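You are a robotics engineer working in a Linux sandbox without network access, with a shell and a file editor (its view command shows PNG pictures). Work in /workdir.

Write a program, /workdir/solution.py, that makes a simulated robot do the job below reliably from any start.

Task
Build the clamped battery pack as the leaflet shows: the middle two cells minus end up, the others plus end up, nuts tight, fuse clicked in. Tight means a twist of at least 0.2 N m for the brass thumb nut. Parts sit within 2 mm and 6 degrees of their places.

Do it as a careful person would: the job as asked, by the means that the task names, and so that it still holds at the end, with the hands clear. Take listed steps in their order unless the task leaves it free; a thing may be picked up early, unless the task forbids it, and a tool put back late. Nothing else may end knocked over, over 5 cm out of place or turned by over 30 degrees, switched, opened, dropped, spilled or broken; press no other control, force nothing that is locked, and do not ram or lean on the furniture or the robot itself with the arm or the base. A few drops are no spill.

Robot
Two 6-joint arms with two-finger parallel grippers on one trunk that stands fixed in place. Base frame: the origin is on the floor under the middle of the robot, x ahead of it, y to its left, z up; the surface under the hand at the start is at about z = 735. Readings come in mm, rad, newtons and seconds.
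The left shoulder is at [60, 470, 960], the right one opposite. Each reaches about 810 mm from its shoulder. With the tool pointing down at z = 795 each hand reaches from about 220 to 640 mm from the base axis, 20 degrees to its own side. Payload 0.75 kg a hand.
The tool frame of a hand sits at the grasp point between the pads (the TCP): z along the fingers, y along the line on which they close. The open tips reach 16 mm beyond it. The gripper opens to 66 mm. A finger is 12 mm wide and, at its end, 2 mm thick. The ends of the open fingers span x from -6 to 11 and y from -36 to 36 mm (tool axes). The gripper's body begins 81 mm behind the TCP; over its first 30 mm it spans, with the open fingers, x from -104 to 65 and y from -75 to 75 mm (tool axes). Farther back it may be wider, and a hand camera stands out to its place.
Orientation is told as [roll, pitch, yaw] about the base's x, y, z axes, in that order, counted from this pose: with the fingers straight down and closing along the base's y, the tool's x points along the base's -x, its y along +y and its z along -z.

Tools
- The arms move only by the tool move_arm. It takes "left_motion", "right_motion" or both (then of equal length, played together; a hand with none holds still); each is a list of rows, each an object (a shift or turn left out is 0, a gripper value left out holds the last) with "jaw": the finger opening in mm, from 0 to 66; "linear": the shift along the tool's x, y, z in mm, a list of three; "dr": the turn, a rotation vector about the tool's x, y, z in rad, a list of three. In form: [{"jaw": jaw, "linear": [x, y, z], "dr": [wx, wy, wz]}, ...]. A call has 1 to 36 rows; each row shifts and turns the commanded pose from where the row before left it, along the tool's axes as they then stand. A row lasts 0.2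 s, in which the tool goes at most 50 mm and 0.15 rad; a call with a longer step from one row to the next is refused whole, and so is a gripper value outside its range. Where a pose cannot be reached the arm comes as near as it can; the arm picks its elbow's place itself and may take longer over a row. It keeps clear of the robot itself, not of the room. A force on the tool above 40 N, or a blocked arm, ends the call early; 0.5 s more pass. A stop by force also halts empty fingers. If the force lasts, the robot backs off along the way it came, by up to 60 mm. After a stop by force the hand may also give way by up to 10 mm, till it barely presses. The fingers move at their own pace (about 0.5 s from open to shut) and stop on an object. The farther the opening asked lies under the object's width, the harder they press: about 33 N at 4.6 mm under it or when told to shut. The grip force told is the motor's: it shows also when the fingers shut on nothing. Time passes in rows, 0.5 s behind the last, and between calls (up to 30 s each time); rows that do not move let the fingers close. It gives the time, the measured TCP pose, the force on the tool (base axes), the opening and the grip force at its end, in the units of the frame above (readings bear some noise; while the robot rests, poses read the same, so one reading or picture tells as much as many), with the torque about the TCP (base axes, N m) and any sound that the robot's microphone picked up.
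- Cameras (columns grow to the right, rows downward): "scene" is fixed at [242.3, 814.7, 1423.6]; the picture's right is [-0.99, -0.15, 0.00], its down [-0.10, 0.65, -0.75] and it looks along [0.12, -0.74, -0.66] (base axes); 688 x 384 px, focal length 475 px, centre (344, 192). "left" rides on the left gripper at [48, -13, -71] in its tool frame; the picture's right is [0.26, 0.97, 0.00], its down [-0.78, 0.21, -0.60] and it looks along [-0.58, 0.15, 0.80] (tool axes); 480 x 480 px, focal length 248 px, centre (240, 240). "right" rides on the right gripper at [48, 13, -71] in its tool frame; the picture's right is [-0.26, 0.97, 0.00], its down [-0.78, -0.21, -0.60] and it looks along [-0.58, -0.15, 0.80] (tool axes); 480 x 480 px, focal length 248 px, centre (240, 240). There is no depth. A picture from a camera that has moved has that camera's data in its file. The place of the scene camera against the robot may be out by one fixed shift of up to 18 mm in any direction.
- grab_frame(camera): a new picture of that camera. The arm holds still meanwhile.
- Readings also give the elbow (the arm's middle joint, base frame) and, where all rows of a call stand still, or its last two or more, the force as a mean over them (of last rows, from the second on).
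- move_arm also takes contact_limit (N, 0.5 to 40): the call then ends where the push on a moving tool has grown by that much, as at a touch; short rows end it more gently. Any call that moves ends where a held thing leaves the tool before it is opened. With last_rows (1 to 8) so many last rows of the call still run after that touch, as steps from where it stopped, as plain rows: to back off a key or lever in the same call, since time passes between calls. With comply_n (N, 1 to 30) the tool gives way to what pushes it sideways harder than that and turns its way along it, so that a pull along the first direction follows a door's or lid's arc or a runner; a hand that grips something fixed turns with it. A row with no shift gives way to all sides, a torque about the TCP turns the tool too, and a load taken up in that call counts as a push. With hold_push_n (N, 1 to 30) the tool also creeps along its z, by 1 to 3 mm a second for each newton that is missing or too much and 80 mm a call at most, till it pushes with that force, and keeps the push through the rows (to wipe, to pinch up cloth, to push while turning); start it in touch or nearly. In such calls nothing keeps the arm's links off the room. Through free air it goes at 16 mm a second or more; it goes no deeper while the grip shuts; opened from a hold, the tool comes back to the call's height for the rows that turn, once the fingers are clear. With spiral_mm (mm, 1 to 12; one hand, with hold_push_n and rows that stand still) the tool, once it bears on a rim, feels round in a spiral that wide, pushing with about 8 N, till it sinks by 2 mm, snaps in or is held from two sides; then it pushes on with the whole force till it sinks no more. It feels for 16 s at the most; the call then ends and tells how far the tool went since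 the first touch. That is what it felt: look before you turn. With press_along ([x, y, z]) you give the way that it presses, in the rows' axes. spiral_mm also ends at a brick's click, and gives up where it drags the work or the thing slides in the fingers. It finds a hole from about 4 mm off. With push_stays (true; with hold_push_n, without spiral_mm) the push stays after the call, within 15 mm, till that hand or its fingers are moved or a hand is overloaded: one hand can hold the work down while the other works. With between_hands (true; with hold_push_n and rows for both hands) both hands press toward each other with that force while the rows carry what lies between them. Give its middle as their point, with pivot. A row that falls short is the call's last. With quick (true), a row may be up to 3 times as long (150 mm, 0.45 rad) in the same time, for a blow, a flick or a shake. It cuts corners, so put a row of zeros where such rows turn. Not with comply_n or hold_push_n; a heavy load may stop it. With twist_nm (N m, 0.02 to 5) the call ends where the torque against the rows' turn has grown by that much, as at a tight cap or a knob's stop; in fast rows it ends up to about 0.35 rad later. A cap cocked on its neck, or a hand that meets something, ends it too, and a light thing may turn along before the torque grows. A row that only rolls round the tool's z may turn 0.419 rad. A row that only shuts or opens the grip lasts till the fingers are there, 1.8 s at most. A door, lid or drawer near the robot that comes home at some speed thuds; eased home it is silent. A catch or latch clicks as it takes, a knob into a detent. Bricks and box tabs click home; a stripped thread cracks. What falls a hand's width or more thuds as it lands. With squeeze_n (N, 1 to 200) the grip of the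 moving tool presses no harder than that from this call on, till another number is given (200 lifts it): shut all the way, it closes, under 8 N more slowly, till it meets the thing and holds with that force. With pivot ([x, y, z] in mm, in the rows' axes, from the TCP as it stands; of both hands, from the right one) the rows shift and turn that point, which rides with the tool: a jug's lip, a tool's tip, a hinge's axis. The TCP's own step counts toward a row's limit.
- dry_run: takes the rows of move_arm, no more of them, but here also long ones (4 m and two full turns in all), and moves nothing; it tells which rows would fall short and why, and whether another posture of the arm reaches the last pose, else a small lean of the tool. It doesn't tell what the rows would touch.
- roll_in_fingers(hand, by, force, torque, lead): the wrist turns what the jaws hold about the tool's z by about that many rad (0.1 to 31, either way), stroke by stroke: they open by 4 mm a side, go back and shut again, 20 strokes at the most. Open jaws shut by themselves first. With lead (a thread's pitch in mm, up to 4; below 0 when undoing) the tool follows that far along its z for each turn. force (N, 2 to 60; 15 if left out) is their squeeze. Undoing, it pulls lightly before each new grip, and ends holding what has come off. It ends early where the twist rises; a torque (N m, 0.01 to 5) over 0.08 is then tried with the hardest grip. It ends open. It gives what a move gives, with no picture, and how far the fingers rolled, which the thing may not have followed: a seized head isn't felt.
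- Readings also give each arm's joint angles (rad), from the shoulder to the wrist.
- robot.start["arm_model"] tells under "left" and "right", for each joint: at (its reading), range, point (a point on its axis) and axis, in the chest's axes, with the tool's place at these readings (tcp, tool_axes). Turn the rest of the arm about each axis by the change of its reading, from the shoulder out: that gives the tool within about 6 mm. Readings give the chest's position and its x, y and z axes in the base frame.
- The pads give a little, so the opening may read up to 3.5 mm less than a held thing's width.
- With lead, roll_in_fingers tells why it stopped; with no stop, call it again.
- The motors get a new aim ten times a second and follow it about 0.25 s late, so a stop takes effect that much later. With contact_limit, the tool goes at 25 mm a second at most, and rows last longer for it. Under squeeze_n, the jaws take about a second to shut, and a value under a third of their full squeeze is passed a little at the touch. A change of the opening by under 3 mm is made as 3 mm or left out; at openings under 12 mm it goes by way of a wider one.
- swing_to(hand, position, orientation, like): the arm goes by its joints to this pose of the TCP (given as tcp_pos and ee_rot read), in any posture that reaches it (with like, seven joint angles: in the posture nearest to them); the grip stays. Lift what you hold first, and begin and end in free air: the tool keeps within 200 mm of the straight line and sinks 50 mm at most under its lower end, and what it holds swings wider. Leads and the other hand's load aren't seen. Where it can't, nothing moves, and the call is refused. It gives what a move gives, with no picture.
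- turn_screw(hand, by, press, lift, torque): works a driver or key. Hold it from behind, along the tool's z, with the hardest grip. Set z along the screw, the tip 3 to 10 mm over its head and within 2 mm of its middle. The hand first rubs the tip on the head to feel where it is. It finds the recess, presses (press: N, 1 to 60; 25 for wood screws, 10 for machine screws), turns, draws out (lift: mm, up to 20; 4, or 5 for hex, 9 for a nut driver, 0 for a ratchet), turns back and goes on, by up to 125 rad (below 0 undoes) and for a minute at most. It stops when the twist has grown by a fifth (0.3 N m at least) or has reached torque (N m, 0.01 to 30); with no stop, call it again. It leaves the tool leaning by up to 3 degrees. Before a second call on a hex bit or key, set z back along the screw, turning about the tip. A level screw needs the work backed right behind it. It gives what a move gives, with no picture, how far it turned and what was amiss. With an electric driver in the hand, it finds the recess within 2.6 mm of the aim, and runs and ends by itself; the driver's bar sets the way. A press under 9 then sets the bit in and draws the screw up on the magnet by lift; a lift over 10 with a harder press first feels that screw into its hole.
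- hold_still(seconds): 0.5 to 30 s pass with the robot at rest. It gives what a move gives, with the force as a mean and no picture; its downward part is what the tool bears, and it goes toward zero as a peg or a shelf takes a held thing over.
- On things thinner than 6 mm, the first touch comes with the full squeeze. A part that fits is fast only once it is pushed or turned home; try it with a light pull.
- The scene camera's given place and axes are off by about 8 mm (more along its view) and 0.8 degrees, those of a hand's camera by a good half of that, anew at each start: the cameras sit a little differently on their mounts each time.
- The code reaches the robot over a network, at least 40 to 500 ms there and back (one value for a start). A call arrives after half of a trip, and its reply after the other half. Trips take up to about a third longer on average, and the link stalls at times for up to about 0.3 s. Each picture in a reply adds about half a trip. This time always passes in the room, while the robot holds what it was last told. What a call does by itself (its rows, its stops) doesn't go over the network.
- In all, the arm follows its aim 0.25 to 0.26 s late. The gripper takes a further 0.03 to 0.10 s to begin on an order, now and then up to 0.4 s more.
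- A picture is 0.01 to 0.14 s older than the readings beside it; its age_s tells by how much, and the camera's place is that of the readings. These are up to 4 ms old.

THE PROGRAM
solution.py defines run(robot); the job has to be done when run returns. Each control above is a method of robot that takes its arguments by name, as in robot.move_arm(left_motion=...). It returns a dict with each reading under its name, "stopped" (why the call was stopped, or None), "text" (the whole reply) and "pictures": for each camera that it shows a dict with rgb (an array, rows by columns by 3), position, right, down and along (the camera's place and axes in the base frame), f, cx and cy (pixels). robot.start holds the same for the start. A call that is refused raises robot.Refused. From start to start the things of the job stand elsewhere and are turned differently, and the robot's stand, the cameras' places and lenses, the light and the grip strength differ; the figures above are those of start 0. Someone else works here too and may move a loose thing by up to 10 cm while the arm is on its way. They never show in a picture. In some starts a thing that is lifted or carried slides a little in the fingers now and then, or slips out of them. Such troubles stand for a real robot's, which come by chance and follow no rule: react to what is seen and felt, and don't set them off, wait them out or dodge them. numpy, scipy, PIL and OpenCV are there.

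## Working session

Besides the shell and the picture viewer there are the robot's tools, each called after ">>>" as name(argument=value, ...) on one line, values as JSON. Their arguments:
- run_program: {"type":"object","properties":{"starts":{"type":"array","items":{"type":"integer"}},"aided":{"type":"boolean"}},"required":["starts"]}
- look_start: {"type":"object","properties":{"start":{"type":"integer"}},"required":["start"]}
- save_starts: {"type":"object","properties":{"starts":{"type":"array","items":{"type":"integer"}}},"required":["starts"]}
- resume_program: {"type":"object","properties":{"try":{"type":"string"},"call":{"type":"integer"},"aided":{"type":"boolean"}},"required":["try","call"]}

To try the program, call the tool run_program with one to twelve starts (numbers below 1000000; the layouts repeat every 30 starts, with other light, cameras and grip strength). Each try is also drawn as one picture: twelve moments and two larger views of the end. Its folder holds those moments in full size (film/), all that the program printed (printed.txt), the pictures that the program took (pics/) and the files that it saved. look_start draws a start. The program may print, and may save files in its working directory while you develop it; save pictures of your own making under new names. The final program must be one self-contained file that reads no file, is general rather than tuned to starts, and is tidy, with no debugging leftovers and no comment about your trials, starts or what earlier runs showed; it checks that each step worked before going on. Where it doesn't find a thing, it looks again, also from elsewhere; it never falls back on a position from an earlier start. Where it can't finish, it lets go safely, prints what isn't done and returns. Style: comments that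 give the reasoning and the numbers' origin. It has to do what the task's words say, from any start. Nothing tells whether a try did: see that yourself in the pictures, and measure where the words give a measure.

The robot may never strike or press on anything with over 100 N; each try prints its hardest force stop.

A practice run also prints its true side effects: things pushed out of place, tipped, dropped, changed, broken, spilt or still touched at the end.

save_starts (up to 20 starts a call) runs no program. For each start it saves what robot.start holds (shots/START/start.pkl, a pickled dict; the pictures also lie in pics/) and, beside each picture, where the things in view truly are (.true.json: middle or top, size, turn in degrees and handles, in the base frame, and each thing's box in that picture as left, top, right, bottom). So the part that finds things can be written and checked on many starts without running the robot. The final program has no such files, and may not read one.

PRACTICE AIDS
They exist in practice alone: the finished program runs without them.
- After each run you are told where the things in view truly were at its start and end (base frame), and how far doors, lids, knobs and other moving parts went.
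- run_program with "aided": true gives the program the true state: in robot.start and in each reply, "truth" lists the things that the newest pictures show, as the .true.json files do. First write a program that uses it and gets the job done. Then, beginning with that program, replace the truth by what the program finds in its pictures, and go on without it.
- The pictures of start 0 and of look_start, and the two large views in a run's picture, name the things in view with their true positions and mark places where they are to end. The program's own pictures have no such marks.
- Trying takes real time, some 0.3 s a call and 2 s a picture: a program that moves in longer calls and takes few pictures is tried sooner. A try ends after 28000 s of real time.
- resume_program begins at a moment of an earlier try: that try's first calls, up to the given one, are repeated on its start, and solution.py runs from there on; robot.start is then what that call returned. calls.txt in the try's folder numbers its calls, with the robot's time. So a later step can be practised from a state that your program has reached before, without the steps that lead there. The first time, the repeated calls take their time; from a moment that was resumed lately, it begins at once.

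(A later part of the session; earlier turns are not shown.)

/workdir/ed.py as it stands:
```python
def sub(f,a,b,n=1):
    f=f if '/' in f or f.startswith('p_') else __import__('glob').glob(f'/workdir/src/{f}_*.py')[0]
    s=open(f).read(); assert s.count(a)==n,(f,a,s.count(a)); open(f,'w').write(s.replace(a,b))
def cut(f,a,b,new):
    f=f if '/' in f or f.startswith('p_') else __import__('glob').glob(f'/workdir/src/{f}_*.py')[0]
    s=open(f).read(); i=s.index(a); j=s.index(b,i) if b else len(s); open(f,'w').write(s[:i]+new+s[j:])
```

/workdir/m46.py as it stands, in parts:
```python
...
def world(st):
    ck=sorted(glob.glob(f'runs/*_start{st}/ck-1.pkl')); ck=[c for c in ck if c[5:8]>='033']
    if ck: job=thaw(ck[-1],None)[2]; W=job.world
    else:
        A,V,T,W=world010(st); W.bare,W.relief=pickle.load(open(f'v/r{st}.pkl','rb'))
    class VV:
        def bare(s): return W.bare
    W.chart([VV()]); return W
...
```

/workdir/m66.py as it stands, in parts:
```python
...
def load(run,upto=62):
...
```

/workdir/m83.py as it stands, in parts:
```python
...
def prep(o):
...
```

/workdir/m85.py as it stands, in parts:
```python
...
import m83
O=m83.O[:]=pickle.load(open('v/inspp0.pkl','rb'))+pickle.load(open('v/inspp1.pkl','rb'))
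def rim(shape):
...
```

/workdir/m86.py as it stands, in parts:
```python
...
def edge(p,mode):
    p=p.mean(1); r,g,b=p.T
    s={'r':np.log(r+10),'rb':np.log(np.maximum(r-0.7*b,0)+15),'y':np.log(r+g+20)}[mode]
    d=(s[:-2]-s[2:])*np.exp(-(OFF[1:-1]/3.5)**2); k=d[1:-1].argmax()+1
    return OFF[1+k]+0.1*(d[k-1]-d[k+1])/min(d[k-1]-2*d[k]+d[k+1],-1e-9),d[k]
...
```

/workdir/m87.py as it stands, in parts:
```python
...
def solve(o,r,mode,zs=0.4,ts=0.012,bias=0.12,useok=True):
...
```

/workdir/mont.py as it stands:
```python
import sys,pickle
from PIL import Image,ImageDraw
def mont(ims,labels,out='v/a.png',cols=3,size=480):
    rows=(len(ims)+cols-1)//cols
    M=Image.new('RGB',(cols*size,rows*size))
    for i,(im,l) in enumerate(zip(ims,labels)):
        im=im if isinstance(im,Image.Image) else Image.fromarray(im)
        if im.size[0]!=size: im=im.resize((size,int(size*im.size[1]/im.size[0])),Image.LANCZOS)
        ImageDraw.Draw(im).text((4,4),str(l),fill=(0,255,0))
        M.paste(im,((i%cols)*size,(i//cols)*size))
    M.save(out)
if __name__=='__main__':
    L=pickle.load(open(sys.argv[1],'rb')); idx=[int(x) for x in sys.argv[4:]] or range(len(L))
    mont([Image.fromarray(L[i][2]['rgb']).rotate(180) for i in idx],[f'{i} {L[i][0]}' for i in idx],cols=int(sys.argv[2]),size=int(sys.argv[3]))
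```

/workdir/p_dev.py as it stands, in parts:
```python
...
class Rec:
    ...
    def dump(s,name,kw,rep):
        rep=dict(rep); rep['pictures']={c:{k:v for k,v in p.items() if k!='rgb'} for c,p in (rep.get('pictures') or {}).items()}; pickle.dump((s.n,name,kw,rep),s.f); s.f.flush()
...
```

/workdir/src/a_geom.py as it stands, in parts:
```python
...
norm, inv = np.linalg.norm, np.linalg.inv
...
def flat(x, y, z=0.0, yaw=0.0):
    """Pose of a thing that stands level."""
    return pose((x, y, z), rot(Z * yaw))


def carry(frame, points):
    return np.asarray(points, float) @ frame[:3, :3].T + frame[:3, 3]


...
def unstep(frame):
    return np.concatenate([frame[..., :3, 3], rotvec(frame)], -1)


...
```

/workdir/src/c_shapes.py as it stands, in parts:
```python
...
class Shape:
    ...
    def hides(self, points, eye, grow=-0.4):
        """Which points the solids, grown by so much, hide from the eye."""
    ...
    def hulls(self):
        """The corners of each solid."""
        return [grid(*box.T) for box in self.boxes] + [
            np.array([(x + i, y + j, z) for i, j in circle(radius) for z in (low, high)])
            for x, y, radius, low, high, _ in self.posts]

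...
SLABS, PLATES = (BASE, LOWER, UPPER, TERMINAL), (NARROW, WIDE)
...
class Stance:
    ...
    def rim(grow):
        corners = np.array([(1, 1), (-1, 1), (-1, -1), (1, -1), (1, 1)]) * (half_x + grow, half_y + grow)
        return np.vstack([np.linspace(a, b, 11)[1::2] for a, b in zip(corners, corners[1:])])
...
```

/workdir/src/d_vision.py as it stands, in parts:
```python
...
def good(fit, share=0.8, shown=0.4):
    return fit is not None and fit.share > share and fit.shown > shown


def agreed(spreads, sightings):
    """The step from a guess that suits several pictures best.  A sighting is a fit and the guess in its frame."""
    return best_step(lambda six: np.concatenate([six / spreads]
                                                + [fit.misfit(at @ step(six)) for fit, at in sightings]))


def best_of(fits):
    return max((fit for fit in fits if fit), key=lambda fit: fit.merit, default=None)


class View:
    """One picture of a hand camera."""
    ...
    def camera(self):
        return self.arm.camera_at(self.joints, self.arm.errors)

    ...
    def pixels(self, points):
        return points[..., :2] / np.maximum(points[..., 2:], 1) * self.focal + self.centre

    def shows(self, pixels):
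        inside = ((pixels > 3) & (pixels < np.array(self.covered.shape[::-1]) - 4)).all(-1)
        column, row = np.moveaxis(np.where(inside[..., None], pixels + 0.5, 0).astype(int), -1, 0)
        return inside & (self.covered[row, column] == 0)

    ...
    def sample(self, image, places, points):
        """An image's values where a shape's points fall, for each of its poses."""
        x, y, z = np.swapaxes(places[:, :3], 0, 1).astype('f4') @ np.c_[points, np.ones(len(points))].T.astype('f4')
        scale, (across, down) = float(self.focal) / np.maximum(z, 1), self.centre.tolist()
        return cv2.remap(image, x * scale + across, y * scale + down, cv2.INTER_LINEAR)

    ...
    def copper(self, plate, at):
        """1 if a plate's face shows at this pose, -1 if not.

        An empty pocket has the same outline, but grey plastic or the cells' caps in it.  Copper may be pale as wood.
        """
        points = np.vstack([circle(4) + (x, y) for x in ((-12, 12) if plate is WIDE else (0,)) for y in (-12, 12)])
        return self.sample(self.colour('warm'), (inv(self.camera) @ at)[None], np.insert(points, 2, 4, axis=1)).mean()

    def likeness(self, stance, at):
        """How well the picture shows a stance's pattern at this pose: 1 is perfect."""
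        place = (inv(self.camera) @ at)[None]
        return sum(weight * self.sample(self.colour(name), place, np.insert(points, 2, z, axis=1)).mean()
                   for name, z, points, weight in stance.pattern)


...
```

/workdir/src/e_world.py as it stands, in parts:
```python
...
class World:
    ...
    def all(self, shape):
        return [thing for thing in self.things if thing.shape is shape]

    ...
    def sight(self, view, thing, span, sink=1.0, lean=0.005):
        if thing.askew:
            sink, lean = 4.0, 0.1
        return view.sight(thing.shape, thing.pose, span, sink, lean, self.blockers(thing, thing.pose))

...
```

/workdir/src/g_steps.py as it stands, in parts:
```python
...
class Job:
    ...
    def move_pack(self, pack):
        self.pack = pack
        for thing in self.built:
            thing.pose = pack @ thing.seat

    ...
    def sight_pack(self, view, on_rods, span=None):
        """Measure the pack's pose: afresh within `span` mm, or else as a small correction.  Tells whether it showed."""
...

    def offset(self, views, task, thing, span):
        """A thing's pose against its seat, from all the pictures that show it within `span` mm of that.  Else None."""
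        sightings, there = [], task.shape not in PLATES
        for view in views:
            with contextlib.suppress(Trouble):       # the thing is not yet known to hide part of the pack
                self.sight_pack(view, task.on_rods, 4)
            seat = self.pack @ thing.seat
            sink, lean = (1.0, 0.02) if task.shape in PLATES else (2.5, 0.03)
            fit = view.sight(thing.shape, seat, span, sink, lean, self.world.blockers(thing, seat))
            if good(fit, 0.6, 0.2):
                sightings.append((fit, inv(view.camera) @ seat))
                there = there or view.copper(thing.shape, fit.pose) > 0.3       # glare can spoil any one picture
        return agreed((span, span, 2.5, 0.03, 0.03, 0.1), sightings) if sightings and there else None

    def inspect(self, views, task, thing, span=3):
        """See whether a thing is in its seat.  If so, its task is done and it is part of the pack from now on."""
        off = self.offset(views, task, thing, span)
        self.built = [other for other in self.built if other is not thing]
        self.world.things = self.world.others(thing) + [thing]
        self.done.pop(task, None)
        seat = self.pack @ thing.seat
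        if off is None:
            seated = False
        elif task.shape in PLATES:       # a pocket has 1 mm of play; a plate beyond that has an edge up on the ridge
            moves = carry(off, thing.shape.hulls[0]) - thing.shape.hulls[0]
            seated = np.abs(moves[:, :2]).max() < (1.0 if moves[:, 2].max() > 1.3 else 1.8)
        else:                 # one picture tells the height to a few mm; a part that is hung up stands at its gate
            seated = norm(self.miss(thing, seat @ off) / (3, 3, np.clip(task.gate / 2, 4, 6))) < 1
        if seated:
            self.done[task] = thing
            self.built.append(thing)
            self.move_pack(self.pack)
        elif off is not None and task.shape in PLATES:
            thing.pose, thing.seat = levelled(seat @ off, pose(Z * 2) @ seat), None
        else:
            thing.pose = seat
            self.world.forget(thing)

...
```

```bash
cd /workdir && cat src/f_plan.py
```

```text
# ---------------------------------------------------------------------------
# Planning: which hand takes a thing, how, and by what way.
# Costs have no unit.  For scale, leaning the hand by 20 degrees costs 1.
# ---------------------------------------------------------------------------
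LEANS = np.array([0, 10, 18, 26, 34, 41, 47]) * DEG
STEEP_LEANS = np.r_[LEANS, np.array([54, 70, 90]) * DEG]       # for what may be found lying on its side
PICK_PLAY, PLACE_PLAY = 10.0, 5.0      # how much wider than a thing the fingers are opened
HOVER = 45.0                           # from this far back a thing is looked at before it is taken
RELAY_COST = 7.0                       # of setting a thing down to take it anew
# The rest of the hand in its own frame, as measured in pictures of it: rail, camera, stalk, housing and wrist.
HAND_BOXES = np.array([[(-31.3, -77, -116), (11.7, 77, -84.7)], [(40, -25, -108), (62, -3, -86)],
                       [(10, -20, -105), (50, 8, -97)], [(-110, -21, -149), (-68, 21, -103)],
                       [(-70, -35, -260), (35, 35, -116)]])
BLADE, KNUCKLE = (np.unique(ConvexHull(corners).equations.round(6), axis=0) for corners in finger_hulls(0)[::2])
HAND_CORNERS = np.vstack([grid(*box.T) for box in HAND_BOXES[[0, 1, 3, 4]]])
TRUNK = 190, 885       # the robot keeps its hands off its trunk's front (x) and top (z); 15 and 30 mm are added


class Grips:
    """The ways to hold a shape.  `hands[i, k]` is the hand's pose in its frame; k runs over its symmetries."""

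    def __init__(self, shape, *pinches):
        rows = [row for pinch in pinches for row in pinch]
        turns = {1: 1, 2: 2, 0: 16}[shape.ends]
        symmetries = self.turns = pose(axes=about(2, np.arange(turns) * 2 * math.pi / turns))
        if shape is SLEEVE:
            symmetries = np.vstack([symmetries, symmetries @ pose(Z * 46, rot(X * math.pi))])
        hands, self.widths, self.costs, self.leans = map(np.array, zip(*rows))
        self.hands = symmetries @ hands[:, None]
        # A nut has to be held square to be screwed on, and a frame held by its holes cannot be built in.
        self.builds = (self.leans == 0) if shape is NUT else self.costs < 2
        if shape in PLATES:      # leaning fingers get only a corner onto 4 mm of copper
            self.costs += 2 * (self.leans / (20 * DEG)) ** 2
            self.builds &= np.abs(self.leans) < 20 * DEG
        if shape is FUSE:        # the camera looks 27 degrees off the fingers; from straight above, no tilt shows
            self.costs += 4 * np.exp(-((self.leans - 27 * DEG) / (18 * DEG)) ** 2)


def pinch(point, width, yaws=(0,), floor=0.0, cost=0.0, past=4.0, leans=LEANS, frame=pose()):
    """Grips that close across y (turned by a yaw) at a point, leaning either way about the line of closing.

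    The tips reach `past` the point, but their corners, 4.9 mm to each side, stay above `floor`.
    """
    for yaw, lean in grid(np.array(yaws) * DEG, np.r_[leans, -leans[1:]]):
        hand = pose(point, rot(Z * yaw) @ rot(Y * lean) @ POINT_DOWN) @ pose(Z * past)
        hand[2, 3] = max(hand[2, 3], floor + 4.9 * abs(math.sin(lean)))
        yield frame @ hand, width, cost, lean


def across(width, floor, yaws=(0,), shifts=(0, -9, 9, -26, 26)):
    """Pinches of a flat part's sides; off its middle, it is more apt to tip in the fingers."""
    return [pinch((x, 0, floor), width, yaws, floor, abs(x) / 20) for x in shifts]


GRIPS = {shape: Grips(shape, *pinches) for shape, pinches in {
    BASE: [pinch((x, 0, 86), 5.8, range(0, 360, 30)) for x in (-ROD_X, ROD_X)],
    # A thing may slide by 9 mm in the fingers, so they reach deep: on the rack, past a plate's underside.
    NARROW: [pinch((0, 0, 0), 46, floor=floor, cost=cost) for floor, cost in ((-3, 0), (0.6, 1.5))],
    WIDE: [pinch((x, 0, 0), 46, floor=floor, cost=cost + abs(x) / 20)
           for floor, cost in ((-3, 0), (0.6, 1.5)) for x in (0, -8, 8)]
    + [pinch((0, 0, 0), 45, [90], 0.6, cost=3)],
    LOWER: across(56, 1.8) + [pinch((12, 12, 10), 6, (90, 270), cost=2)],
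    UPPER: across(56, 1.0, (0, 180)) + [pinch((-12, 12, 5), 7.7, (90, 270), 1.0, cost=2)],
    TERMINAL: across(56, 1.2, (0, 180)) + [pinch((0, 0, 13), 14, (0, 180), 9.5, 0.3),
                                           pinch((0, 0, 13), 34, (90, 270), 9.5, 0.6)],
    PACK: across(56, 74, (0, 180), [0]),       # by the upper frame, which the nuts keep on
    CELL: [pinch((0, 0, z), 18, cost=cost, leans=STEEP_LEANS, frame=frame)
           for z, cost in ((52, 0), (57, 1.9)) for frame in (pose(), END_OVER_END)],
    SLEEVE: [pinch((0, 0, 36), 16, leans=STEEP_LEANS)],
    # The wrist rolls about the TCP, so that and not the middle of the fingertips goes over the nut's axis.
    NUT: [pinch((-TCP_TO_HAND[0, 3], 0, 7), NUT_WIDTH, floor=3, leans=STEEP_LEANS[:-2])],
    # A fuse that lies flat is taken by its ends, leaning one way, and stood up by leaning the other way.
    # If it lies too far off for that, it is first fetched: leaning over its blades, or by its top and the blades' tips.
    FUSE: [pinch((x, 0, 23), 8.7, cost=abs(x) / 7, leans=STEEP_LEANS) for x in (0, -7, 7)]
    + [pinch((0, 0, z), 28.6, [90], cost=cost, past=past, leans=np.r_[STEEP_LEANS, np.array([108, 124, 135]) * DEG])
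       for z, past, cost in ((22, 4, 0.5), (19, 0, 1.5))]
    + [pinch((0, 0, 4), 30, (0, 180), 1.0, 5, frame=pose((0, -4.35, 15), rot(-X * 90 * DEG)))],
}.items()}
TIPS = np.array([4.9 * X, -4.9 * X])       # the corners of a fingertip


def opening(width, play=PICK_PLAY):
    return min(WIDEST, width + play)


def room(arm, hand, jaw, points, blades=True):
    """How far the points are from the hand, at least.  Its bulky parts are taken 3 mm larger."""
    points = carry(inv(hand), points) * (1, arm.sign, 1)      # the right hand mirrors the left
    points = points[(points[:, 2] < 30) & (np.abs(points[:, :2] + (25, 0)) < 115).all(1)]
    gaps = [np.maximum(low - points, points - high).max(1) - 3 for low, high in HAND_BOXES]
    points[:, 1] = np.abs(points[:, 1]) - jaw / 2
    gaps += [(points @ piece[:, :3].T + piece[:, 3]).max(1) for piece in (KNUCKLE, BLADE)[:1 + blades]]
    return np.min(gaps, initial=30.0)


def strain(arm, hands, bent=0.75, askew=0.0):
    """Cost of the arm's posture for hand poses; infinite where it cannot be had, or not held over the bench.

    With the elbow bent less than `bent`, or the shoulder near the end of its range, the arm lands less surely.
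    """
    _, lift, elbow, forearm, _, roll = np.moveaxis(arm.joints_for(hands), -1, 0)
    lean = np.arccos(np.clip(-hands[..., 2, 2], -1, 1))
    cost = (lean / (20 * DEG)) ** 2 / 2 + (np.maximum(bent - elbow, 0) / 0.3) ** 2 + forearm ** 2 / 2 + roll ** 2 / 20
    cost += (np.maximum(lift - 1.1, 0) / 0.06) ** 2
    corners = np.c_[HAND_CORNERS * (1, arm.sign, 1), np.ones(len(HAND_CORNERS))].T.astype('f4')
    x, z = (hands[..., k, :].astype('f4') @ corners for k in (0, 2))
    clear = (z > np.where(x < TRUNK[0], TRUNK[1], TABLE + 8)).all(-1)
    clear &= hands[..., 2, 3] - 4.9 * np.sin(lean) > TABLE + 0.3
    level = np.abs(hands[..., 2, 1]) < 0.1 + askew       # both fingertips at one height, unless the thing lies askew
    return np.where(arm.reaches(hands, 0.015) & clear & level & (lean < 68 * DEG), cost, np.inf)


def skewed(hands, skew):
    """Hand poses turned about the vertical through their fingertips."""
    return pose(hands[..., :3, 3], rot(Z * skew) @ hands[..., :3, :3]) if skew else hands


def ease(arm, shape, at, rise=None, skew=0):
    """Cost of the posture for every grip of a thing at a pose (or at many).

    With a `rise` the pose is its seat, and the arm has to reach so far above that, too.
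    """
    if at.ndim == 3:       # one by one would be slow, all at once would fill the memory
        return np.vstack([ease(arm, shape, some[None], rise)[0] for some in np.array_split(at, len(at) // 20 + 1)])
    hands = skewed(at[..., None, None, :, :] @ GRIPS[shape].hands, skew)
    if rise is None:
        return strain(arm, hands, askew=np.sort(np.abs(at[..., 2, :3]))[..., 1].max())
    return np.where(arm.reaches(pose(Z * rise) @ hands) & GRIPS[shape].builds[:, None], strain(arm, hands, 1.0), np.inf)


class Move:
    """A plan: the arm, its hand's pose in the thing's frame, the thing's last pose, and how askew it is gripped."""

    def __init__(self, cost, arm=None, grip=None, width=None, end=None, skew=0):
        self.cost, self.arm, self.grip, self.width, self.end, self.skew = cost, arm, grip, width, end, skew


class Station:
    """A pose at which a thing is taken or let go, and what each way to hold it there costs."""

    def __init__(self, world, thing, at, rise=None, skew=0):
        self.shape, self.pose, self.skew, self.play = thing.shape, at, skew, PICK_PLAY if rise is None else PLACE_PLAY
        self.postures = {arm: ease(arm, thing.shape, at, rise, skew) for arm in world.arms}
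        self.around = [points[norm(points[:, :2] - at[:2, 3], axis=1) < 260]
                       for points in (world.solids(thing), world.relief)]
        self.best_turn = functools.cache(self.best_turn)

    def best_turn(self, arm, row):
        """Cost and hand pose of the best among the turns of one grip, by posture and room."""
        grips, postures = GRIPS[self.shape], self.postures[arm][row]
        jaw, best = opening(grips.widths[row], self.play), (np.inf, None)
        for turn in np.argsort(postures):
            if postures[turn] >= best[0]:
                break
            grip = grips.hands[row, turn]
            hand = skewed(self.pose @ grip, self.skew)
            gap, doubt = (room(arm, hand, jaw, points[points[:, 2] > hand[2, 3] + 1]) for points in self.around)
            gap = min(gap, room(arm, grip, jaw, self.shape.skin, blades=False) + 4)
            # A light part may be brushed by a fingertip.  The relief is a guess, so it forbids nothing.
            cost = postures[turn] + 6 * math.exp(-gap / 3) + 4 * math.exp(-doubt / 12) if gap > -2 else np.inf
            best = min(best, (cost, grip), key=lambda pair: pair[0])
        return best


def plan_move(start, end):
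    """The best way to take a thing from one station to another in one go.  Its cost is infinite if there is none."""
    grips, best = GRIPS[start.shape], Move(np.inf)
    for arm in start.postures:
        bounds = start.postures[arm].min(1) + end.postures[arm].min(1) + grips.costs
        for row in np.argsort(bounds):
            if bounds[row] >= best.cost:
                break
            (first, grip), (second, last_grip) = start.best_turn(arm, row), end.best_turn(arm, row)
            if first + second + grips.costs[row] < best.cost:
                best = Move(first + second + grips.costs[row], arm, grip, grips.widths[row],
                            end.pose @ last_grip @ inv(grip), start.skew)
    return best


def rests_on_bench(shape):
    return [rest for stance in on_bench(shape) for rest in stance.rests]


def relay_spots(world, thing):
    """Free spots for a thing, what it costs to have it stand near tall things there, and each arm's postures."""
    # A round thing is never laid on its side, where it would roll.
    rests = [rest for rest in rests_on_bench(thing.shape) if thing.shape.ends or abs(rest[2, 2]) > 0.5]
    spots = np.vstack([world.spots(thing, rest, 16) for rest in rests])
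    most = 300000 // GRIPS[thing.shape].hands[..., 0, 0].size       # for the sake of time
    spots = spots[np.linspace(0, len(spots) - 1, min(len(spots), most, 700)).astype(int)]
    tall = np.vstack([world.solids(thing), world.relief])
    tall = tall[tall[:, 2] > TABLE + 40][::5, :2]
    crowding = np.array([6 * np.exp(-norm(tall - spot[:2, 3], axis=1).min() / 40) for spot in spots])
    return spots, crowding, {arm: ease(arm, thing.shape, spots).min(-1) for arm in world.arms}


def plan_relay(world, thing, start, end, spots, crowding, postures):
    """The best way to a free spot from which the thing can be built in."""
    grips, best = GRIPS[thing.shape], Move(np.inf)
    costs = RELAY_COST + crowding + norm(spots[:, :2, 3] - start.pose[:2, 3], axis=1) / 400
    for station in (start, end):
        rows = {arm: [station.best_turn(arm, row)[0] for row in range(len(grips.costs))] for arm in world.arms}
        costs += np.min([(postures[arm] + rows[arm] + grips.costs).min(-1) for arm in world.arms], 0)
    for tried, k in enumerate(np.argsort(costs)[:160:4]):
        if costs[k] + tried / 3 >= best.cost:
            break
        spot = Station(world, thing, spots[k])
        move = plan_move(start, spot)
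        move.cost += plan_move(spot, end).cost + RELAY_COST
        best = min(best, move, key=lambda move: move.cost)
    return best


def drawn_in(arm, hand, least=0.0):
    """The hand pose moved toward its shoulder by so much, and further till it can be reached."""
    inward = np.append(unit((shoulder(arm.sign) - hand[:3, 3])[:2]), 0)
    hands = pose(np.arange(least, 250, 5)[:, None] * inward) @ hand
    return hands[arm.reaches(hands).argmax()]


def sweep(joints):
    """Rows of joint angles through these waypoints, easing in and out of each."""
    rows = []
    for a, b in zip(joints, joints[1:]):
        # At the fastest, 0.13 rad a row, and 0.075 rad (about 40 mm) for the three joints that carry the hand.
        count = int(np.max(np.abs(b - a) / np.repeat([0.075, 0.13], 3)) * math.pi / 2) + 2
        if np.abs(b - a).max() > 1e-3:
            rows += list(a + (b - a) * (1 - np.cos(np.linspace(0, math.pi, count + 1)[1:, None])) / 2)
    return np.array(rows or joints[-1:])


def route(world, arm, goal):
    """Rows of joint angles to a hand pose: up, across with room to spare, and down."""
    points = np.vstack([world.solids(arm.held)[::2], world.relief])
    load = carry(arm.held.grip, np.vstack(arm.held.shape.hulls)) if arm.held else np.zeros((1, 3))
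    low, high = load.min(0), load.max(0)
    sag = 20 if arm.held and arm.held.shape is PACK else 0       # under its 0.6 kg, as measured far out
    best = np.inf, None
    for rise, pull in grid(np.arange(0, 200, 20), [0, 50, 110]):
        cost = rise / 40 + pull / 50
        if cost >= best[0]:
            continue
        level = min(arm.hand[2, 3], goal[2, 3]) + rise
        first, last = (pose(Z * max(0, level - end[2, 3])) @ end for end in (arm.hand, goal))
        ways = arm.joints_for(np.array([drawn_in(arm, first), drawn_in(arm, first, pull),
                                        drawn_in(arm, last, pull), drawn_in(arm, last)]))
        for hand in pose(-Z * sag) @ arm.hand_at(sweep(ways)[::2]):
            near = points[norm(points[:, :2] - hand[:2, 3], axis=1) < 240]
            seen = carry(inv(hand), near)
            gap = min(room(arm, hand, max(arm.jaw, 20), near), carry(hand, load)[:, 2].min() - TABLE - BLOCK_TOP,
                      np.maximum(low - seen, seen - high).max(1).min(initial=30))
            cost += max(0, 24 - gap) ** 2 / 40      # in motion the hand strays by 10 mm and more
        if cost < best[0]:
            best = cost, ways
    first, last = arm.hand_at(best[1][[0, -1]])
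    return np.vstack([arm.straight(arm.hand, first, 20), sweep(best[1]), arm.straight(last, goal, 20)])


def plan_task(world, pack, task):
    """A thing for a task (or None), a move for it, and whether that ends in the pack rather than on the way there."""
    seat, rise = pack @ pose(Z * task.drop) @ task.seat, task.gate + 30
    loose = [thing for thing in world.all(task.shape) if thing.seat is None]
    # What has fallen onto the pack or onto another plate is in the way, so it comes first.
    fallen = [thing for thing in loose
              if thing.stacked or np.abs(carry(inv(pack), thing.middle)[:2] / (62, 29)).max() < 1]
    things = sorted(fallen or list(filter(task.takes, loose)) or loose,
                    key=lambda thing: norm(thing.middle - seat[:3, 3]))
    if not things:
        return None, Move(np.inf), False
    end = Station(world, things[0], seat, rise)
    spots, best = functools.cache(lambda thing: relay_spots(world, thing)), (None, Move(np.inf), False)
    # Where no hand gets square to a thing, the fingers come askew and turn it as they close.
    for skew, cost in ((0, 0), (10, 5), (-10, 5), (20, 12), (-20, 12)):
        starts = functools.cache(lambda thing: Station(world, thing, thing.pose, skew=skew * DEG))
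        for final in (True, False):
            for rank, thing in enumerate(things):
                if best[1].cost > cost + (1 if final else RELAY_COST + 3 + 6 * rank):
                    move = (plan_move(starts(thing), end) if final
                            else plan_relay(world, thing, starts(thing), end, *spots(thing)))
                    move.cost += cost
                    best = min(best, (thing, move, final), key=lambda option: option[1].cost)
    return best


def awkwardness(sites, x):
    """How ill poses of the pack suit the tightening of its nut at x.  Up to 1 will do.

    The hand on that nut's side has to stand upright over it, which the links allow up to 582 mm from its shoulder.
    The other leans onto the other nut, up to 680 mm off.  They clear each other if the pack is within 32 degrees of
    crosswise.
    """
    middle, half = sites[..., :2, 3], x * sites[..., :2, 0]
    near, far = (np.where(sign * half[..., 1:] > 0, shoulder(1)[:2], shoulder(-1)[:2]) for sign in (1, -1))
    return np.max([(norm(middle + half - near, axis=-1) - 482) / 100, (norm(middle - half - far, axis=-1) - 580) / 100,
                   np.abs(sites[..., 0, 0]) / math.sin(32 * DEG)], 0)


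def apart(sites, other):
    """About how far the pack's ends move between poses."""
    return norm((sites - other)[..., :2, [0, 3]] * (60, 1), axis=(-2, -1))


def nut_costs(sites, x, last):
    """The cost of tightening the nut at x with the pack at these sites, and then the other unless this is the last."""
    this, other = (4 * ill ** 2 + 12 * (ill > 1) for ill in (awkwardness(sites, x), awkwardness(sites, -x)))
    return 2 * this + (not last) * np.minimum(other, 16)


def task_costs(world, thing, task):
    """A function that gives a task's cost for sites of the pack, by the grips that the thing's rest allows."""
    grips, relayed = GRIPS[thing.shape], relay_spots(world, thing)[2]
    taking = {arm: np.minimum(ease(arm, thing.shape, thing.pose).min(-1), relayed[arm].min(0) + RELAY_COST)
              + grips.costs for arm in world.arms}
    costs = lambda sites: np.min([(ease(arm, thing.shape, sites @ task.seat, task.rise).min(-1) + taking[arm]).min(-1)
                                  for arm in world.arms], 0)
    return lambda sites: np.maximum(costs(sites), costs(pose(-X * 15) @ sites))  # with room to spare from the trunk


def plan_shift(world, pack, costs_at):
    """The move that brings the stacked pack to a site that suits the next step, by a function that gives its costs."""
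    best, start = Move(np.inf), Station(world, pack, pack.pose)
    for margin, cost in ((18, 0), (12, 2), (7, 6)):
        spots = world.spots(pack, pose(), margin)
        # Well in from the bench's front edge, and by a short way.
        costs = cost + np.exp((310 - spots[:, 0, 3]) / 20) + apart(spots, pack.pose) / 80
        costs += costs_at(spots) if len(spots) else 0
        for k in np.argsort(costs)[:30]:
            if costs[k] < best.cost:
                move = plan_move(start, Station(world, pack, spots[k]))
                move.cost += costs[k]
                best = min(best, move, key=lambda move: move.cost)
    return best


def in_the_way(world, site):
    """The things on the bench that lie too near to where the base is to stand."""
    near = distance_to(Thing(PACK, site).footprint()) < 12
    return [thing for thing in world.things
            if thing.shape is not BASE and thing.underside < 2 and (near & thing.footprint()).any()]


def plan_setup(world, site, tasks):
    """The next thing to move and its move, so that the base comes to stand at a site.  No thing if it stands there."""
    base = world.all(BASE)[0]
    if apart(base.pose, site) < 8:
        return None, Move(0)
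    for thing in in_the_way(world, site):
        task = next(task for task in tasks if task.shape is thing.shape)
        seat = Station(world.with_only([]), thing, site @ task.seat, task.gate + 30)
        reserved = world.with_only(world.things + [Thing(PACK, site)])
        return thing, plan_relay(reserved, thing, Station(world, thing, thing.pose), seat,
                                 *relay_spots(reserved, thing))
    return base, plan_move(Station(world, base, base.pose), Station(world, base, site))


def rehearse(world, site, tasks):
    """What the job would cost with the base at this site, as the growing pack gets in the way."""
    world, total = world.with_only(map(copy.copy, world.things)), 0
    while (plan := plan_setup(world, site, tasks))[0]:
        thing, move = plan
        if not move.arm:
            return np.inf
        thing.pose, total = move.end, total + move.cost
    for task in tasks:
        thing, move, _ = plan_task(world, site, task)
        total += min(move.cost, 100)
        if thing:
            thing.pose, thing.seat = site @ task.seat, task.seat
    return total


def plan_site(world, tasks):
    """The base's pose in which the job is easiest.  Loose parts can be cleared away for it, the rack and block not."""
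    base, loose = world.all(BASE)[0], list(world.things)
    bench = world.with_only(thing for thing in world.things if thing.underside > 2)

    def shifting(sites):       # what it would cost to shift the stacked pack for its nuts
        ill = np.array([awkwardness(sites, x) for x in (-ROD_X, ROD_X)])
        return np.clip((ill - 0.75) * 50, 0, 12).sum(0)

    sites, extras = base.pose[None], np.zeros(1)
    for margin, cost in ((18, 0), (12, 3), (7, 8)):
        free = bench.spots(base, pose(), margin)
        stretch = sum((norm(free[:, :2, 3] - shoulder(arm.sign)[:2], axis=1) / 300) ** 4 for arm in world.arms)
        free = free[np.argsort(stretch + shifting(free) / 3)[:330:3]]
        sites, extras = np.vstack([sites, free]), np.r_[extras, np.full(len(free), RELAY_COST + cost)]
    extras += shifting(sites)
    # The cost by reach alone ranks the sites that are worth rehearsing.
    costs = extras + [0, *(RELAY_COST * len(in_the_way(world, site)) for site in sites[1:])]
    for task in tasks:
        thing = next((thing for thing in loose if task.takes(thing)), None)
        if thing:
            loose.remove(thing)
            direct = relayed = np.inf
            for arm in world.arms:
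                onward = ease(arm, task.shape, sites @ task.seat, task.rise).min(-1) + GRIPS[task.shape].costs
                direct = np.minimum(direct, (onward + ease(arm, task.shape, thing.pose).min(-1)).min(-1))
                relayed = np.minimum(relayed, onward.min(-1) + RELAY_COST + 2)
            costs += np.minimum(direct, relayed)
    tried = []
    for k in np.argsort(costs):
        # Over the whole job, the clearances add 20 at least.
        if len(tried) == 8 or any(costs[k] + 20 + 6 * len(tried) >= cost for cost, _ in tried):
            break
        if all(apart(sites[k], other) > 35 for _, other in tried):
            tried.append((extras[k] + rehearse(world, sites[k], tasks), sites[k]))
    cost, site = min(tried, key=lambda pair: pair[0])
    return site if cost < np.inf else base.pose
```

```bash
cd /workdir && rm -rf src_bak10 && cp -r src src_bak10 && grep -n "NUT\b\|NUT_WIDTH\|NARROW\b\|WIDE\b" src/c_shapes.py | head -20 && sed -n 1,30p src/a_geom.py && grep -n "def reaches" -A16 src/b_arm.py && grep -n "def flat" -A4 src/a_geom.py && grep -n "^def spread" -A5 src/a_geom.py
```

```text
118:ROD_X, ROD_TOP, NUT_WIDTH = 50.0, 102.0, 24.8
163:NARROW = Shape('narrow plate', crease=0.15).box(10.5, 23, 0, 4, corner=2, foot=1, gap=1.5)
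164:WIDE = Shape('wide plate', crease=0.15).box(22.5, 23, 0, 4, corner=2, foot=1, gap=1.5)
169:NUT = Shape('nut', 0).post(0, 0, 12.4, 5, 14, foot=0.6).ring(0, 0, 2.7, 14, 2.0)
170:NUT.post(0, 0, 7, 0, 5, weight=0.2, foot=0, top=0)
177:SLABS, PLATES = (BASE, LOWER, UPPER, TERMINAL), (NARROW, WIDE)
178:COUNTS = {BASE: 1, LOWER: 1, UPPER: 1, TERMINAL: 1, WIDE: 2, NARROW: 2, CELL: 6, SLEEVE: 2, NUT: 2, FUSE: 1}
242:             WIDE: flat(0, 0, 0, 90 * DEG)}
252:      for plate, half in ((WIDE, 22.5), (NARROW, 10.5)) for z in (RACK, 0)),
258:    Stance(NUT, [pose()], washer('yellow', 12.4, 14)),
259:    Stance(NUT, lying(19, 12.4), oblong('yellow', 6, 12.4, 12.4), usual=False),
"""Build the clamped battery pack of the leaflet.

1. The hand cameras survey the bench.  Edge models of the parts are fitted to the pictures.  That also tells by how much
   the arms' readings are out, which is several times the play that the parts have.
2. The base is brought to where both hands can work on it, unless it stands there already.
3. The parts go in by the leaflet's order.  Each is looked at before it is taken, in the fingers, and in its seat.
   What has been moved or has slipped is looked for again and taken from where it now is.
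4. Both nuts are run down.  Then one hand holds the pack down while the other tightens each, by the wrist's torque.
5. The fuse is pushed in till its latch is heard, and the hands go back up.
"""
import contextlib
import copy
import functools
import math

import cv2
import numpy as np
from scipy.spatial import ConvexHull
from scipy.spatial.transform import Rotation

# ---------------------------------------------------------------------------
# Geometry.  Lengths are in mm, angles in rad, poses are 4 x 4 matrices.
# ---------------------------------------------------------------------------
DEG = math.pi / 180
X, Y, Z = np.eye(3)
TABLE = 735.0                              # height of the bench, from the task
BENCH = (200, 760), (-440, 640)            # the stretch of it, in x and y, that is searched
POINT_DOWN = np.diag([-1.0, 1.0, -1.0])    # the tool's axes at roll = pitch = yaw = 0
norm, inv = np.linalg.norm, np.linalg.inv

130:    def reaches(self, hands, margin=0.0):
131-        joints = self.joints_for(hands) * (1, 1, 1, 1, self.bend, 1)
132-        return ((joints > JOINT_LOW + margin) & (joints < JOINT_HIGH - margin)).all(-1)
133-
134-    @property
135-    def hand(self):
136-        return self.hand_at(self.joints)
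137-
138-    def lag(self, joints, way):
139-        """How far each joint rests from its command after moving the given way (-1 to 1).
140-
141-        Measured in free air: a sag under gravity, and a friction band that at
142-        the shoulder grows with the wrist's distance from it.
143-        """
144-        tcp = forward(joints, self.sign)[0]
145-        out = norm((tcp[:3, 3] - WRIST_TO_TCP * tcp[:3, 2] - shoulder(self.sign))[:2])
146-        sag = np.array([0, 0.054 * out - 0.5, 8.5, 0, -0.8, 0])
47:def flat(x, y, z=0.0, yaw=0.0):
48-    """Pose of a thing that stands level."""
49-    return pose((x, y, z), rot(Z * yaw))
50-
51-
87:def spread(shift, turn):
88-    """Information matrix of a pose known to these standard deviations (one or three each)."""
89-    return np.diag(1 / np.r_[np.broadcast_to(shift, 3), np.broadcast_to(turn, 3)] ** 2)
```

```bash
cd /workdir && cat > e26.py <<'EOF'
from ed import *
sub('d','''    def likeness(self, stance, at):''','''    def rim(self, plate, seat, blockers):
        """Measure how far outside its seat a plate's rim shows, on each half of a side that is in plain view.

        Gives rows: how that grows with the plate's x, y and yaw, then the mm measured, and their weight.
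        """
        place, size, across = inv(self.camera) @ seat, plate.boxes[0][1], np.linspace(-6, 6, 61)
        for out, along in [(out, way * np.cross(Z, out)) for out in (X, -X, Y, -Y) for way in (1, -1)]:
            points = (out + Z) * size + np.linspace(0.5, abs(along @ size) - 3, 8)[:, None] * along
            keep = self.shows(self.pixels(carry(place, np.array([points, points + 3 * out])))).all(0)
            for other, at in blockers:       # a wide berth for the rods, which are thin, and none for the pocket's wall
                eye = inv(at)[:3] @ self.camera[:, 3]
                keep &= ~other.hides(carry(inv(at) @ seat, points + Z), eye, 1 if other.posts else -1)
            if keep.sum() >= 4:
                # Going outward, red falls first at the top face's edge.  Its bevel makes that show 0.12 mm too soon.
                lines = (points[keep] + across[:, None, None] * out).reshape(-1, 3)
                red = np.log(self.sample(self.smooth, place[None], lines)[..., 0].reshape(len(across), -1).mean(1) + 10)
                fall = (red[:-2] - red[2:]) * np.exp(-(across[1:-1] / 3.5) ** 2)
                best = fall[1:-1].argmax()
                before, top, after = fall[best:best + 3]
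                found = across[best + 2] + 0.1 * (before - after) / min(before - 2 * top + after, -1e-9) + 0.12
                yield *out[:2], np.cross(points[keep].mean(0), out)[2], found, np.clip(top / 0.03, 0, 1) ** 2

    def likeness(self, stance, at):''')
sub('d','''def best_of(fits):''','''def rim_offset(rows):
    """A plate's pose against its seat, from the rows of View.rim.  None unless it explains most of them."""
    rows, move = np.reshape(rows, (-1, 5)), np.zeros(3)
    slope, found, weights = rows[:, :3], rows[:, 3], rows[:, 4] / 0.3 ** 2       # a row scatters by 0.3 mm
    for scale in (4, 2, 1, 0.5, 0.5, 0.5):       # the rows that have caught another edge drop out by and by
        weighted = slope.T * weights / (1 + ((found - slope @ move) / scale) ** 2) ** 1.5
        move = np.linalg.solve(weighted @ slope + np.diag(np.array([3, 3, 0.05]) ** -2), weighted @ found)
    explained = (np.abs(found - slope @ move) < 0.7).sum()
    return flat(*move[:2], 0, move[2]) if explained > 0.55 * max(len(rows), 14) else None


def best_of(fits):''')
cut('g','    def offset(self, views','    def inspect(','''    def offset(self, views, task, thing, span):
        """A thing's pose against its seat, from all the pictures that show it within `span` mm of that.  Else None."""
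        sightings, rims, plate = [], [], task.shape in PLATES
        there = not plate
        for view in views:
            anchored = False
            with contextlib.suppress(Trouble):       # the thing is not yet known to hide part of the pack
                anchored = self.sight_pack(view, task.on_rods, 4)
            seat = self.pack @ thing.seat
            blockers = self.world.blockers(thing, seat)
            fit = view.sight(thing.shape, seat, span, *((1.0, 0.02) if plate else (2.5, 0.03)), blockers)
            if good(fit, 0.6, 0.2):
                sightings.append((fit, inv(view.camera) @ seat))
                there = there or view.copper(thing.shape, fit.pose) > 0.3       # glare can spoil any one picture
            if plate and anchored:
                rims += view.rim(thing.shape, seat, blockers)
        if not sightings or not there:
            return None
        # Near its pocket a plate has several edges side by side, which a fit of the whole outline may mix up.
        rough, fine = agreed((span, span, 2.5, 0.03, 0.03, 0.1), sightings), rim_offset(rims)
        return rough if fine is None or norm(rough[:2, 3]) > 3.5 else fine

''')
sub('g','''        elif task.shape in PLATES:       # a pocket has 1 mm of play; a plate beyond that has an edge up on the ridge
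            moves = carry(off, thing.shape.hulls[0]) - thing.shape.hulls[0]
            seated = np.abs(moves[:, :2]).max() < (1.0 if moves[:, 2].max() > 1.3 else 1.8)
''','''        elif task.shape in PLATES:       # in its pocket it shows up to 0.8 mm off, with an edge on the ridge from 1.3
            corners = thing.shape.hulls[0]
            seated = np.abs(carry(off, corners) - corners)[:, :2].max() < 1.05
''')
EOF
python3 e26.py && cat lib.py | head -20 && cat > m88.py <<'EOF'
from m83 import *
import m83, lib
O=pickle.load(open('v/inspp0.pkl','rb'))+pickle.load(open('v/inspp1.pkl','rb'))
R=[]; G=Job.offset.__globals__; ag,ro=G['agreed'],G['rim_offset']; got={}
def a2(*a): got['rough']=ag(*a); return got['rough']
def r2(rows): got['n']=len(rows); got['fine']=ro(rows); return got['fine']
G['agreed'],G['rim_offset']=a2,r2
for o in O[int(sys.argv[1])::2]:
    job,V,task,thing=prep(o); got.clear()
    def sp(view,on,span):
        pack,ok=o['packs'][V.index(view)]; job.move_pack(pack); return ok
    job.sight_pack=sp; job.done={}
    job.inspect(V,task,thing)
    R.append(({k:o[k] for k in ('run','n','k','kind','bad','verdict','t')},task in job.done,dict(got),thing.shape.hulls[0]))
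pickle.dump(R,open(f'v/ver{sys.argv[1]}.pkl','wb'))
EOF
cat > m89.py <<'EOF'
from lib import *
import pickle
R=pickle.load(open('v/ver0.pkl','rb'))+pickle.load(open('v/ver1.pkl','rb'))
ex=lambda off,c: -1 if off is None else np.abs(carry(off,c)-c)[:,:2].max()
print(len(R),sum(o['bad']==0 for o,*_ in R))
for o,done,g,c in R:
    if o['bad']!=0 or not done or g.get('fine') is None or ex(g['fine'],c)>0.75 or norm(g['rough'][:2,3])>1.5:
        print(o['run'][9:],o['n'],o['k'],o['kind'],'bad',o['bad'],'tilt',o['t'] and o['t']['tilt'],'done',done,'fine %.2f rough %.2f'%(ex(g.get('fine'),c),ex(g.get('rough'),c)),g.get('n'),None if 'rough' not in g else unstep(g['rough'])[:3].round(1))
EOF
export OMP_NUM_THREADS=1 OPENBLAS_NUM_THREADS=1; time (python3 m88.py 0 & python3 m88.py 1; wait); python3 m89.py
```

```text
import glob,pickle,sys,time
exec(compile(''.join(open(p).read() for p in sorted(glob.glob('/workdir/src/[a-y]_*.py'))),'/workdir/solution.py','exec'))
from mont import mont
from scipy.spatial import cKDTree
np.set_printoptions(suppress=True,linewidth=200)
class Fake:
    start=None
def fake_arm(side):
    a=Arm.__new__(Arm); a.side=side; a.sign=1 if side=='left' else -1; a.errors=np.zeros(14); a.mount=None; a.held=None; return a
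def mkview(a,d):
    a.joints=d['q']; a.jaw=d['jaw']; return View(d['pic'],a)
def draw(v,items,size=480,crop=True,col=(0,255,0)):
    uv=np.vstack([v.outline(sh,T)[1] for sh,T in items]+[np.zeros((0,2))])
    if crop and len(uv):
        lo,hi=uv.min(0)-10,uv.max(0)+10; side=(hi-lo).max(); lo=(lo+hi-side)/2
    else: lo,side=np.zeros(2),480
    M=np.array([[-1,0,lo[0]+side],[0,-1,lo[1]+side]])*(size/side); im=cv2.warpAffine(v.rgb,M,(size,size),flags=cv2.INTER_CUBIC)
    for p in uv@M[:,:2].T+M[:,2]: cv2.circle(im,tuple((p*16).astype(int)),12 if crop else 6,col,-1,cv2.LINE_AA,4)
    return im
SHP={'pack base':BASE,'lower cell frame':LOWER,'upper cell frame':UPPER,'terminal plate':TERMINAL,'narrow copper plate':NARROW,'wide copper plate':WIDE,'pack cell':CELL,'spacer sleeve':SLEEVE,'brass thumb nut':NUT}
375 353
168 475 12 wide bad 1 tilt 2 done True fine 1.05 rough 1.13 24 [-1.1 -0.2  0.4]
168 610 13 narrow bad 1 tilt 4 done False fine 3.77 rough 3.22 24 [2.6 0.5 5. ]
56 177 0 narrow bad 1 tilt 3 done False fine 1.38 rough 1.52 21 [-0.1  1.3  1.5]
96 630 13 narrow bad 1 tilt 6 done False fine 1.34 rough 1.98 24 [-1.9 -1.5  1. ]
152 527 13 wide bad 0 tilt 0 done True fine 0.94 rough 0.84 24 [ 0.8 -0.3  1. ]
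168 518 13 wide bad 1 tilt 2 done True fine 0.98 rough 1.18 22 [-1.1 -0.3  0.6]
168 610 13 wide bad 1 tilt 180 done True fine 0.50 rough 0.56 24 [0.5 0.4 0.2]
170 533 13 narrow bad 1 tilt 4 done False fine 1.40 rough 1.70 24 [-1.7  0.1  0.8]
96 643 13 wide bad 1 tilt 1 done False fine 4.76 rough 2.49 24 [ 1.3 -0.8 11. ]
150 575 13 narrow bad 1 tilt 180 done True fine 0.48 rough 0.57 24 [ 0.5  0.5 -0.1]
33 223 1 wide bad 1 tilt 3 done False fine 1.48 rough 1.54 22 [-0.9  0.4  1.5]
57 553 13 narrow bad 0 tilt 0 done True fine 0.79 rough 1.12 24 [-1.1 -0.7  1.4]
67 511 12 wide bad None tilt None done False fine -1.00 rough -1.00 None None
152 527 13 narrow bad 0 tilt 0 done True fine 0.77 rough 0.80 24 [-0.6 -0.8  2.4]
156 439 12 wide bad 1 tilt 2 done True fine 0.95 rough 1.47 16 [-1.4 -0.1  0.4]
168 648 13 wide bad 1 tilt 180 done True fine 0.17 rough 0.21 22 [-0.   0.1 -0.5]
96 695 13 wide bad 1 tilt 2 done True fine 0.89 rough 1.11 24 [-1.1 -0.1  0.6]
161 113 0 narrow bad 1 tilt 3 done False fine 1.80 rough 1.95 21 [-0.3 -1.9  1.6]
60 141 0 narrow bad 1 tilt 3 done False fine 3.63 rough 4.00 21 [-0.2 -3.8  1. ]
67 161 1 wide bad None tilt None done False fine -1.00 rough -1.00 None None
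156 474 13 wide bad 1 tilt 2 done False fine 1.16 rough 1.34 24 [-1.3 -0.2  0.4]
168 546 13 wide bad None tilt None done False fine -1.00 rough -1.00 None None
96 630 13 wide bad 1 tilt 1 done False fine 4.38 rough 4.91 24 [ 0.1  4.9 -0.6]
131 153 0 narrow bad 1 tilt 6 done False fine 1.29 rough 1.40 21 [1.1 0.2 1.9]
165 177 1 wide bad 1 tilt 3 done False fine 2.28 rough 2.57 23 [-0.3  2.4  1.1]
real	0m30.372s
user	0m58.977s
sys	0m0.919s
```

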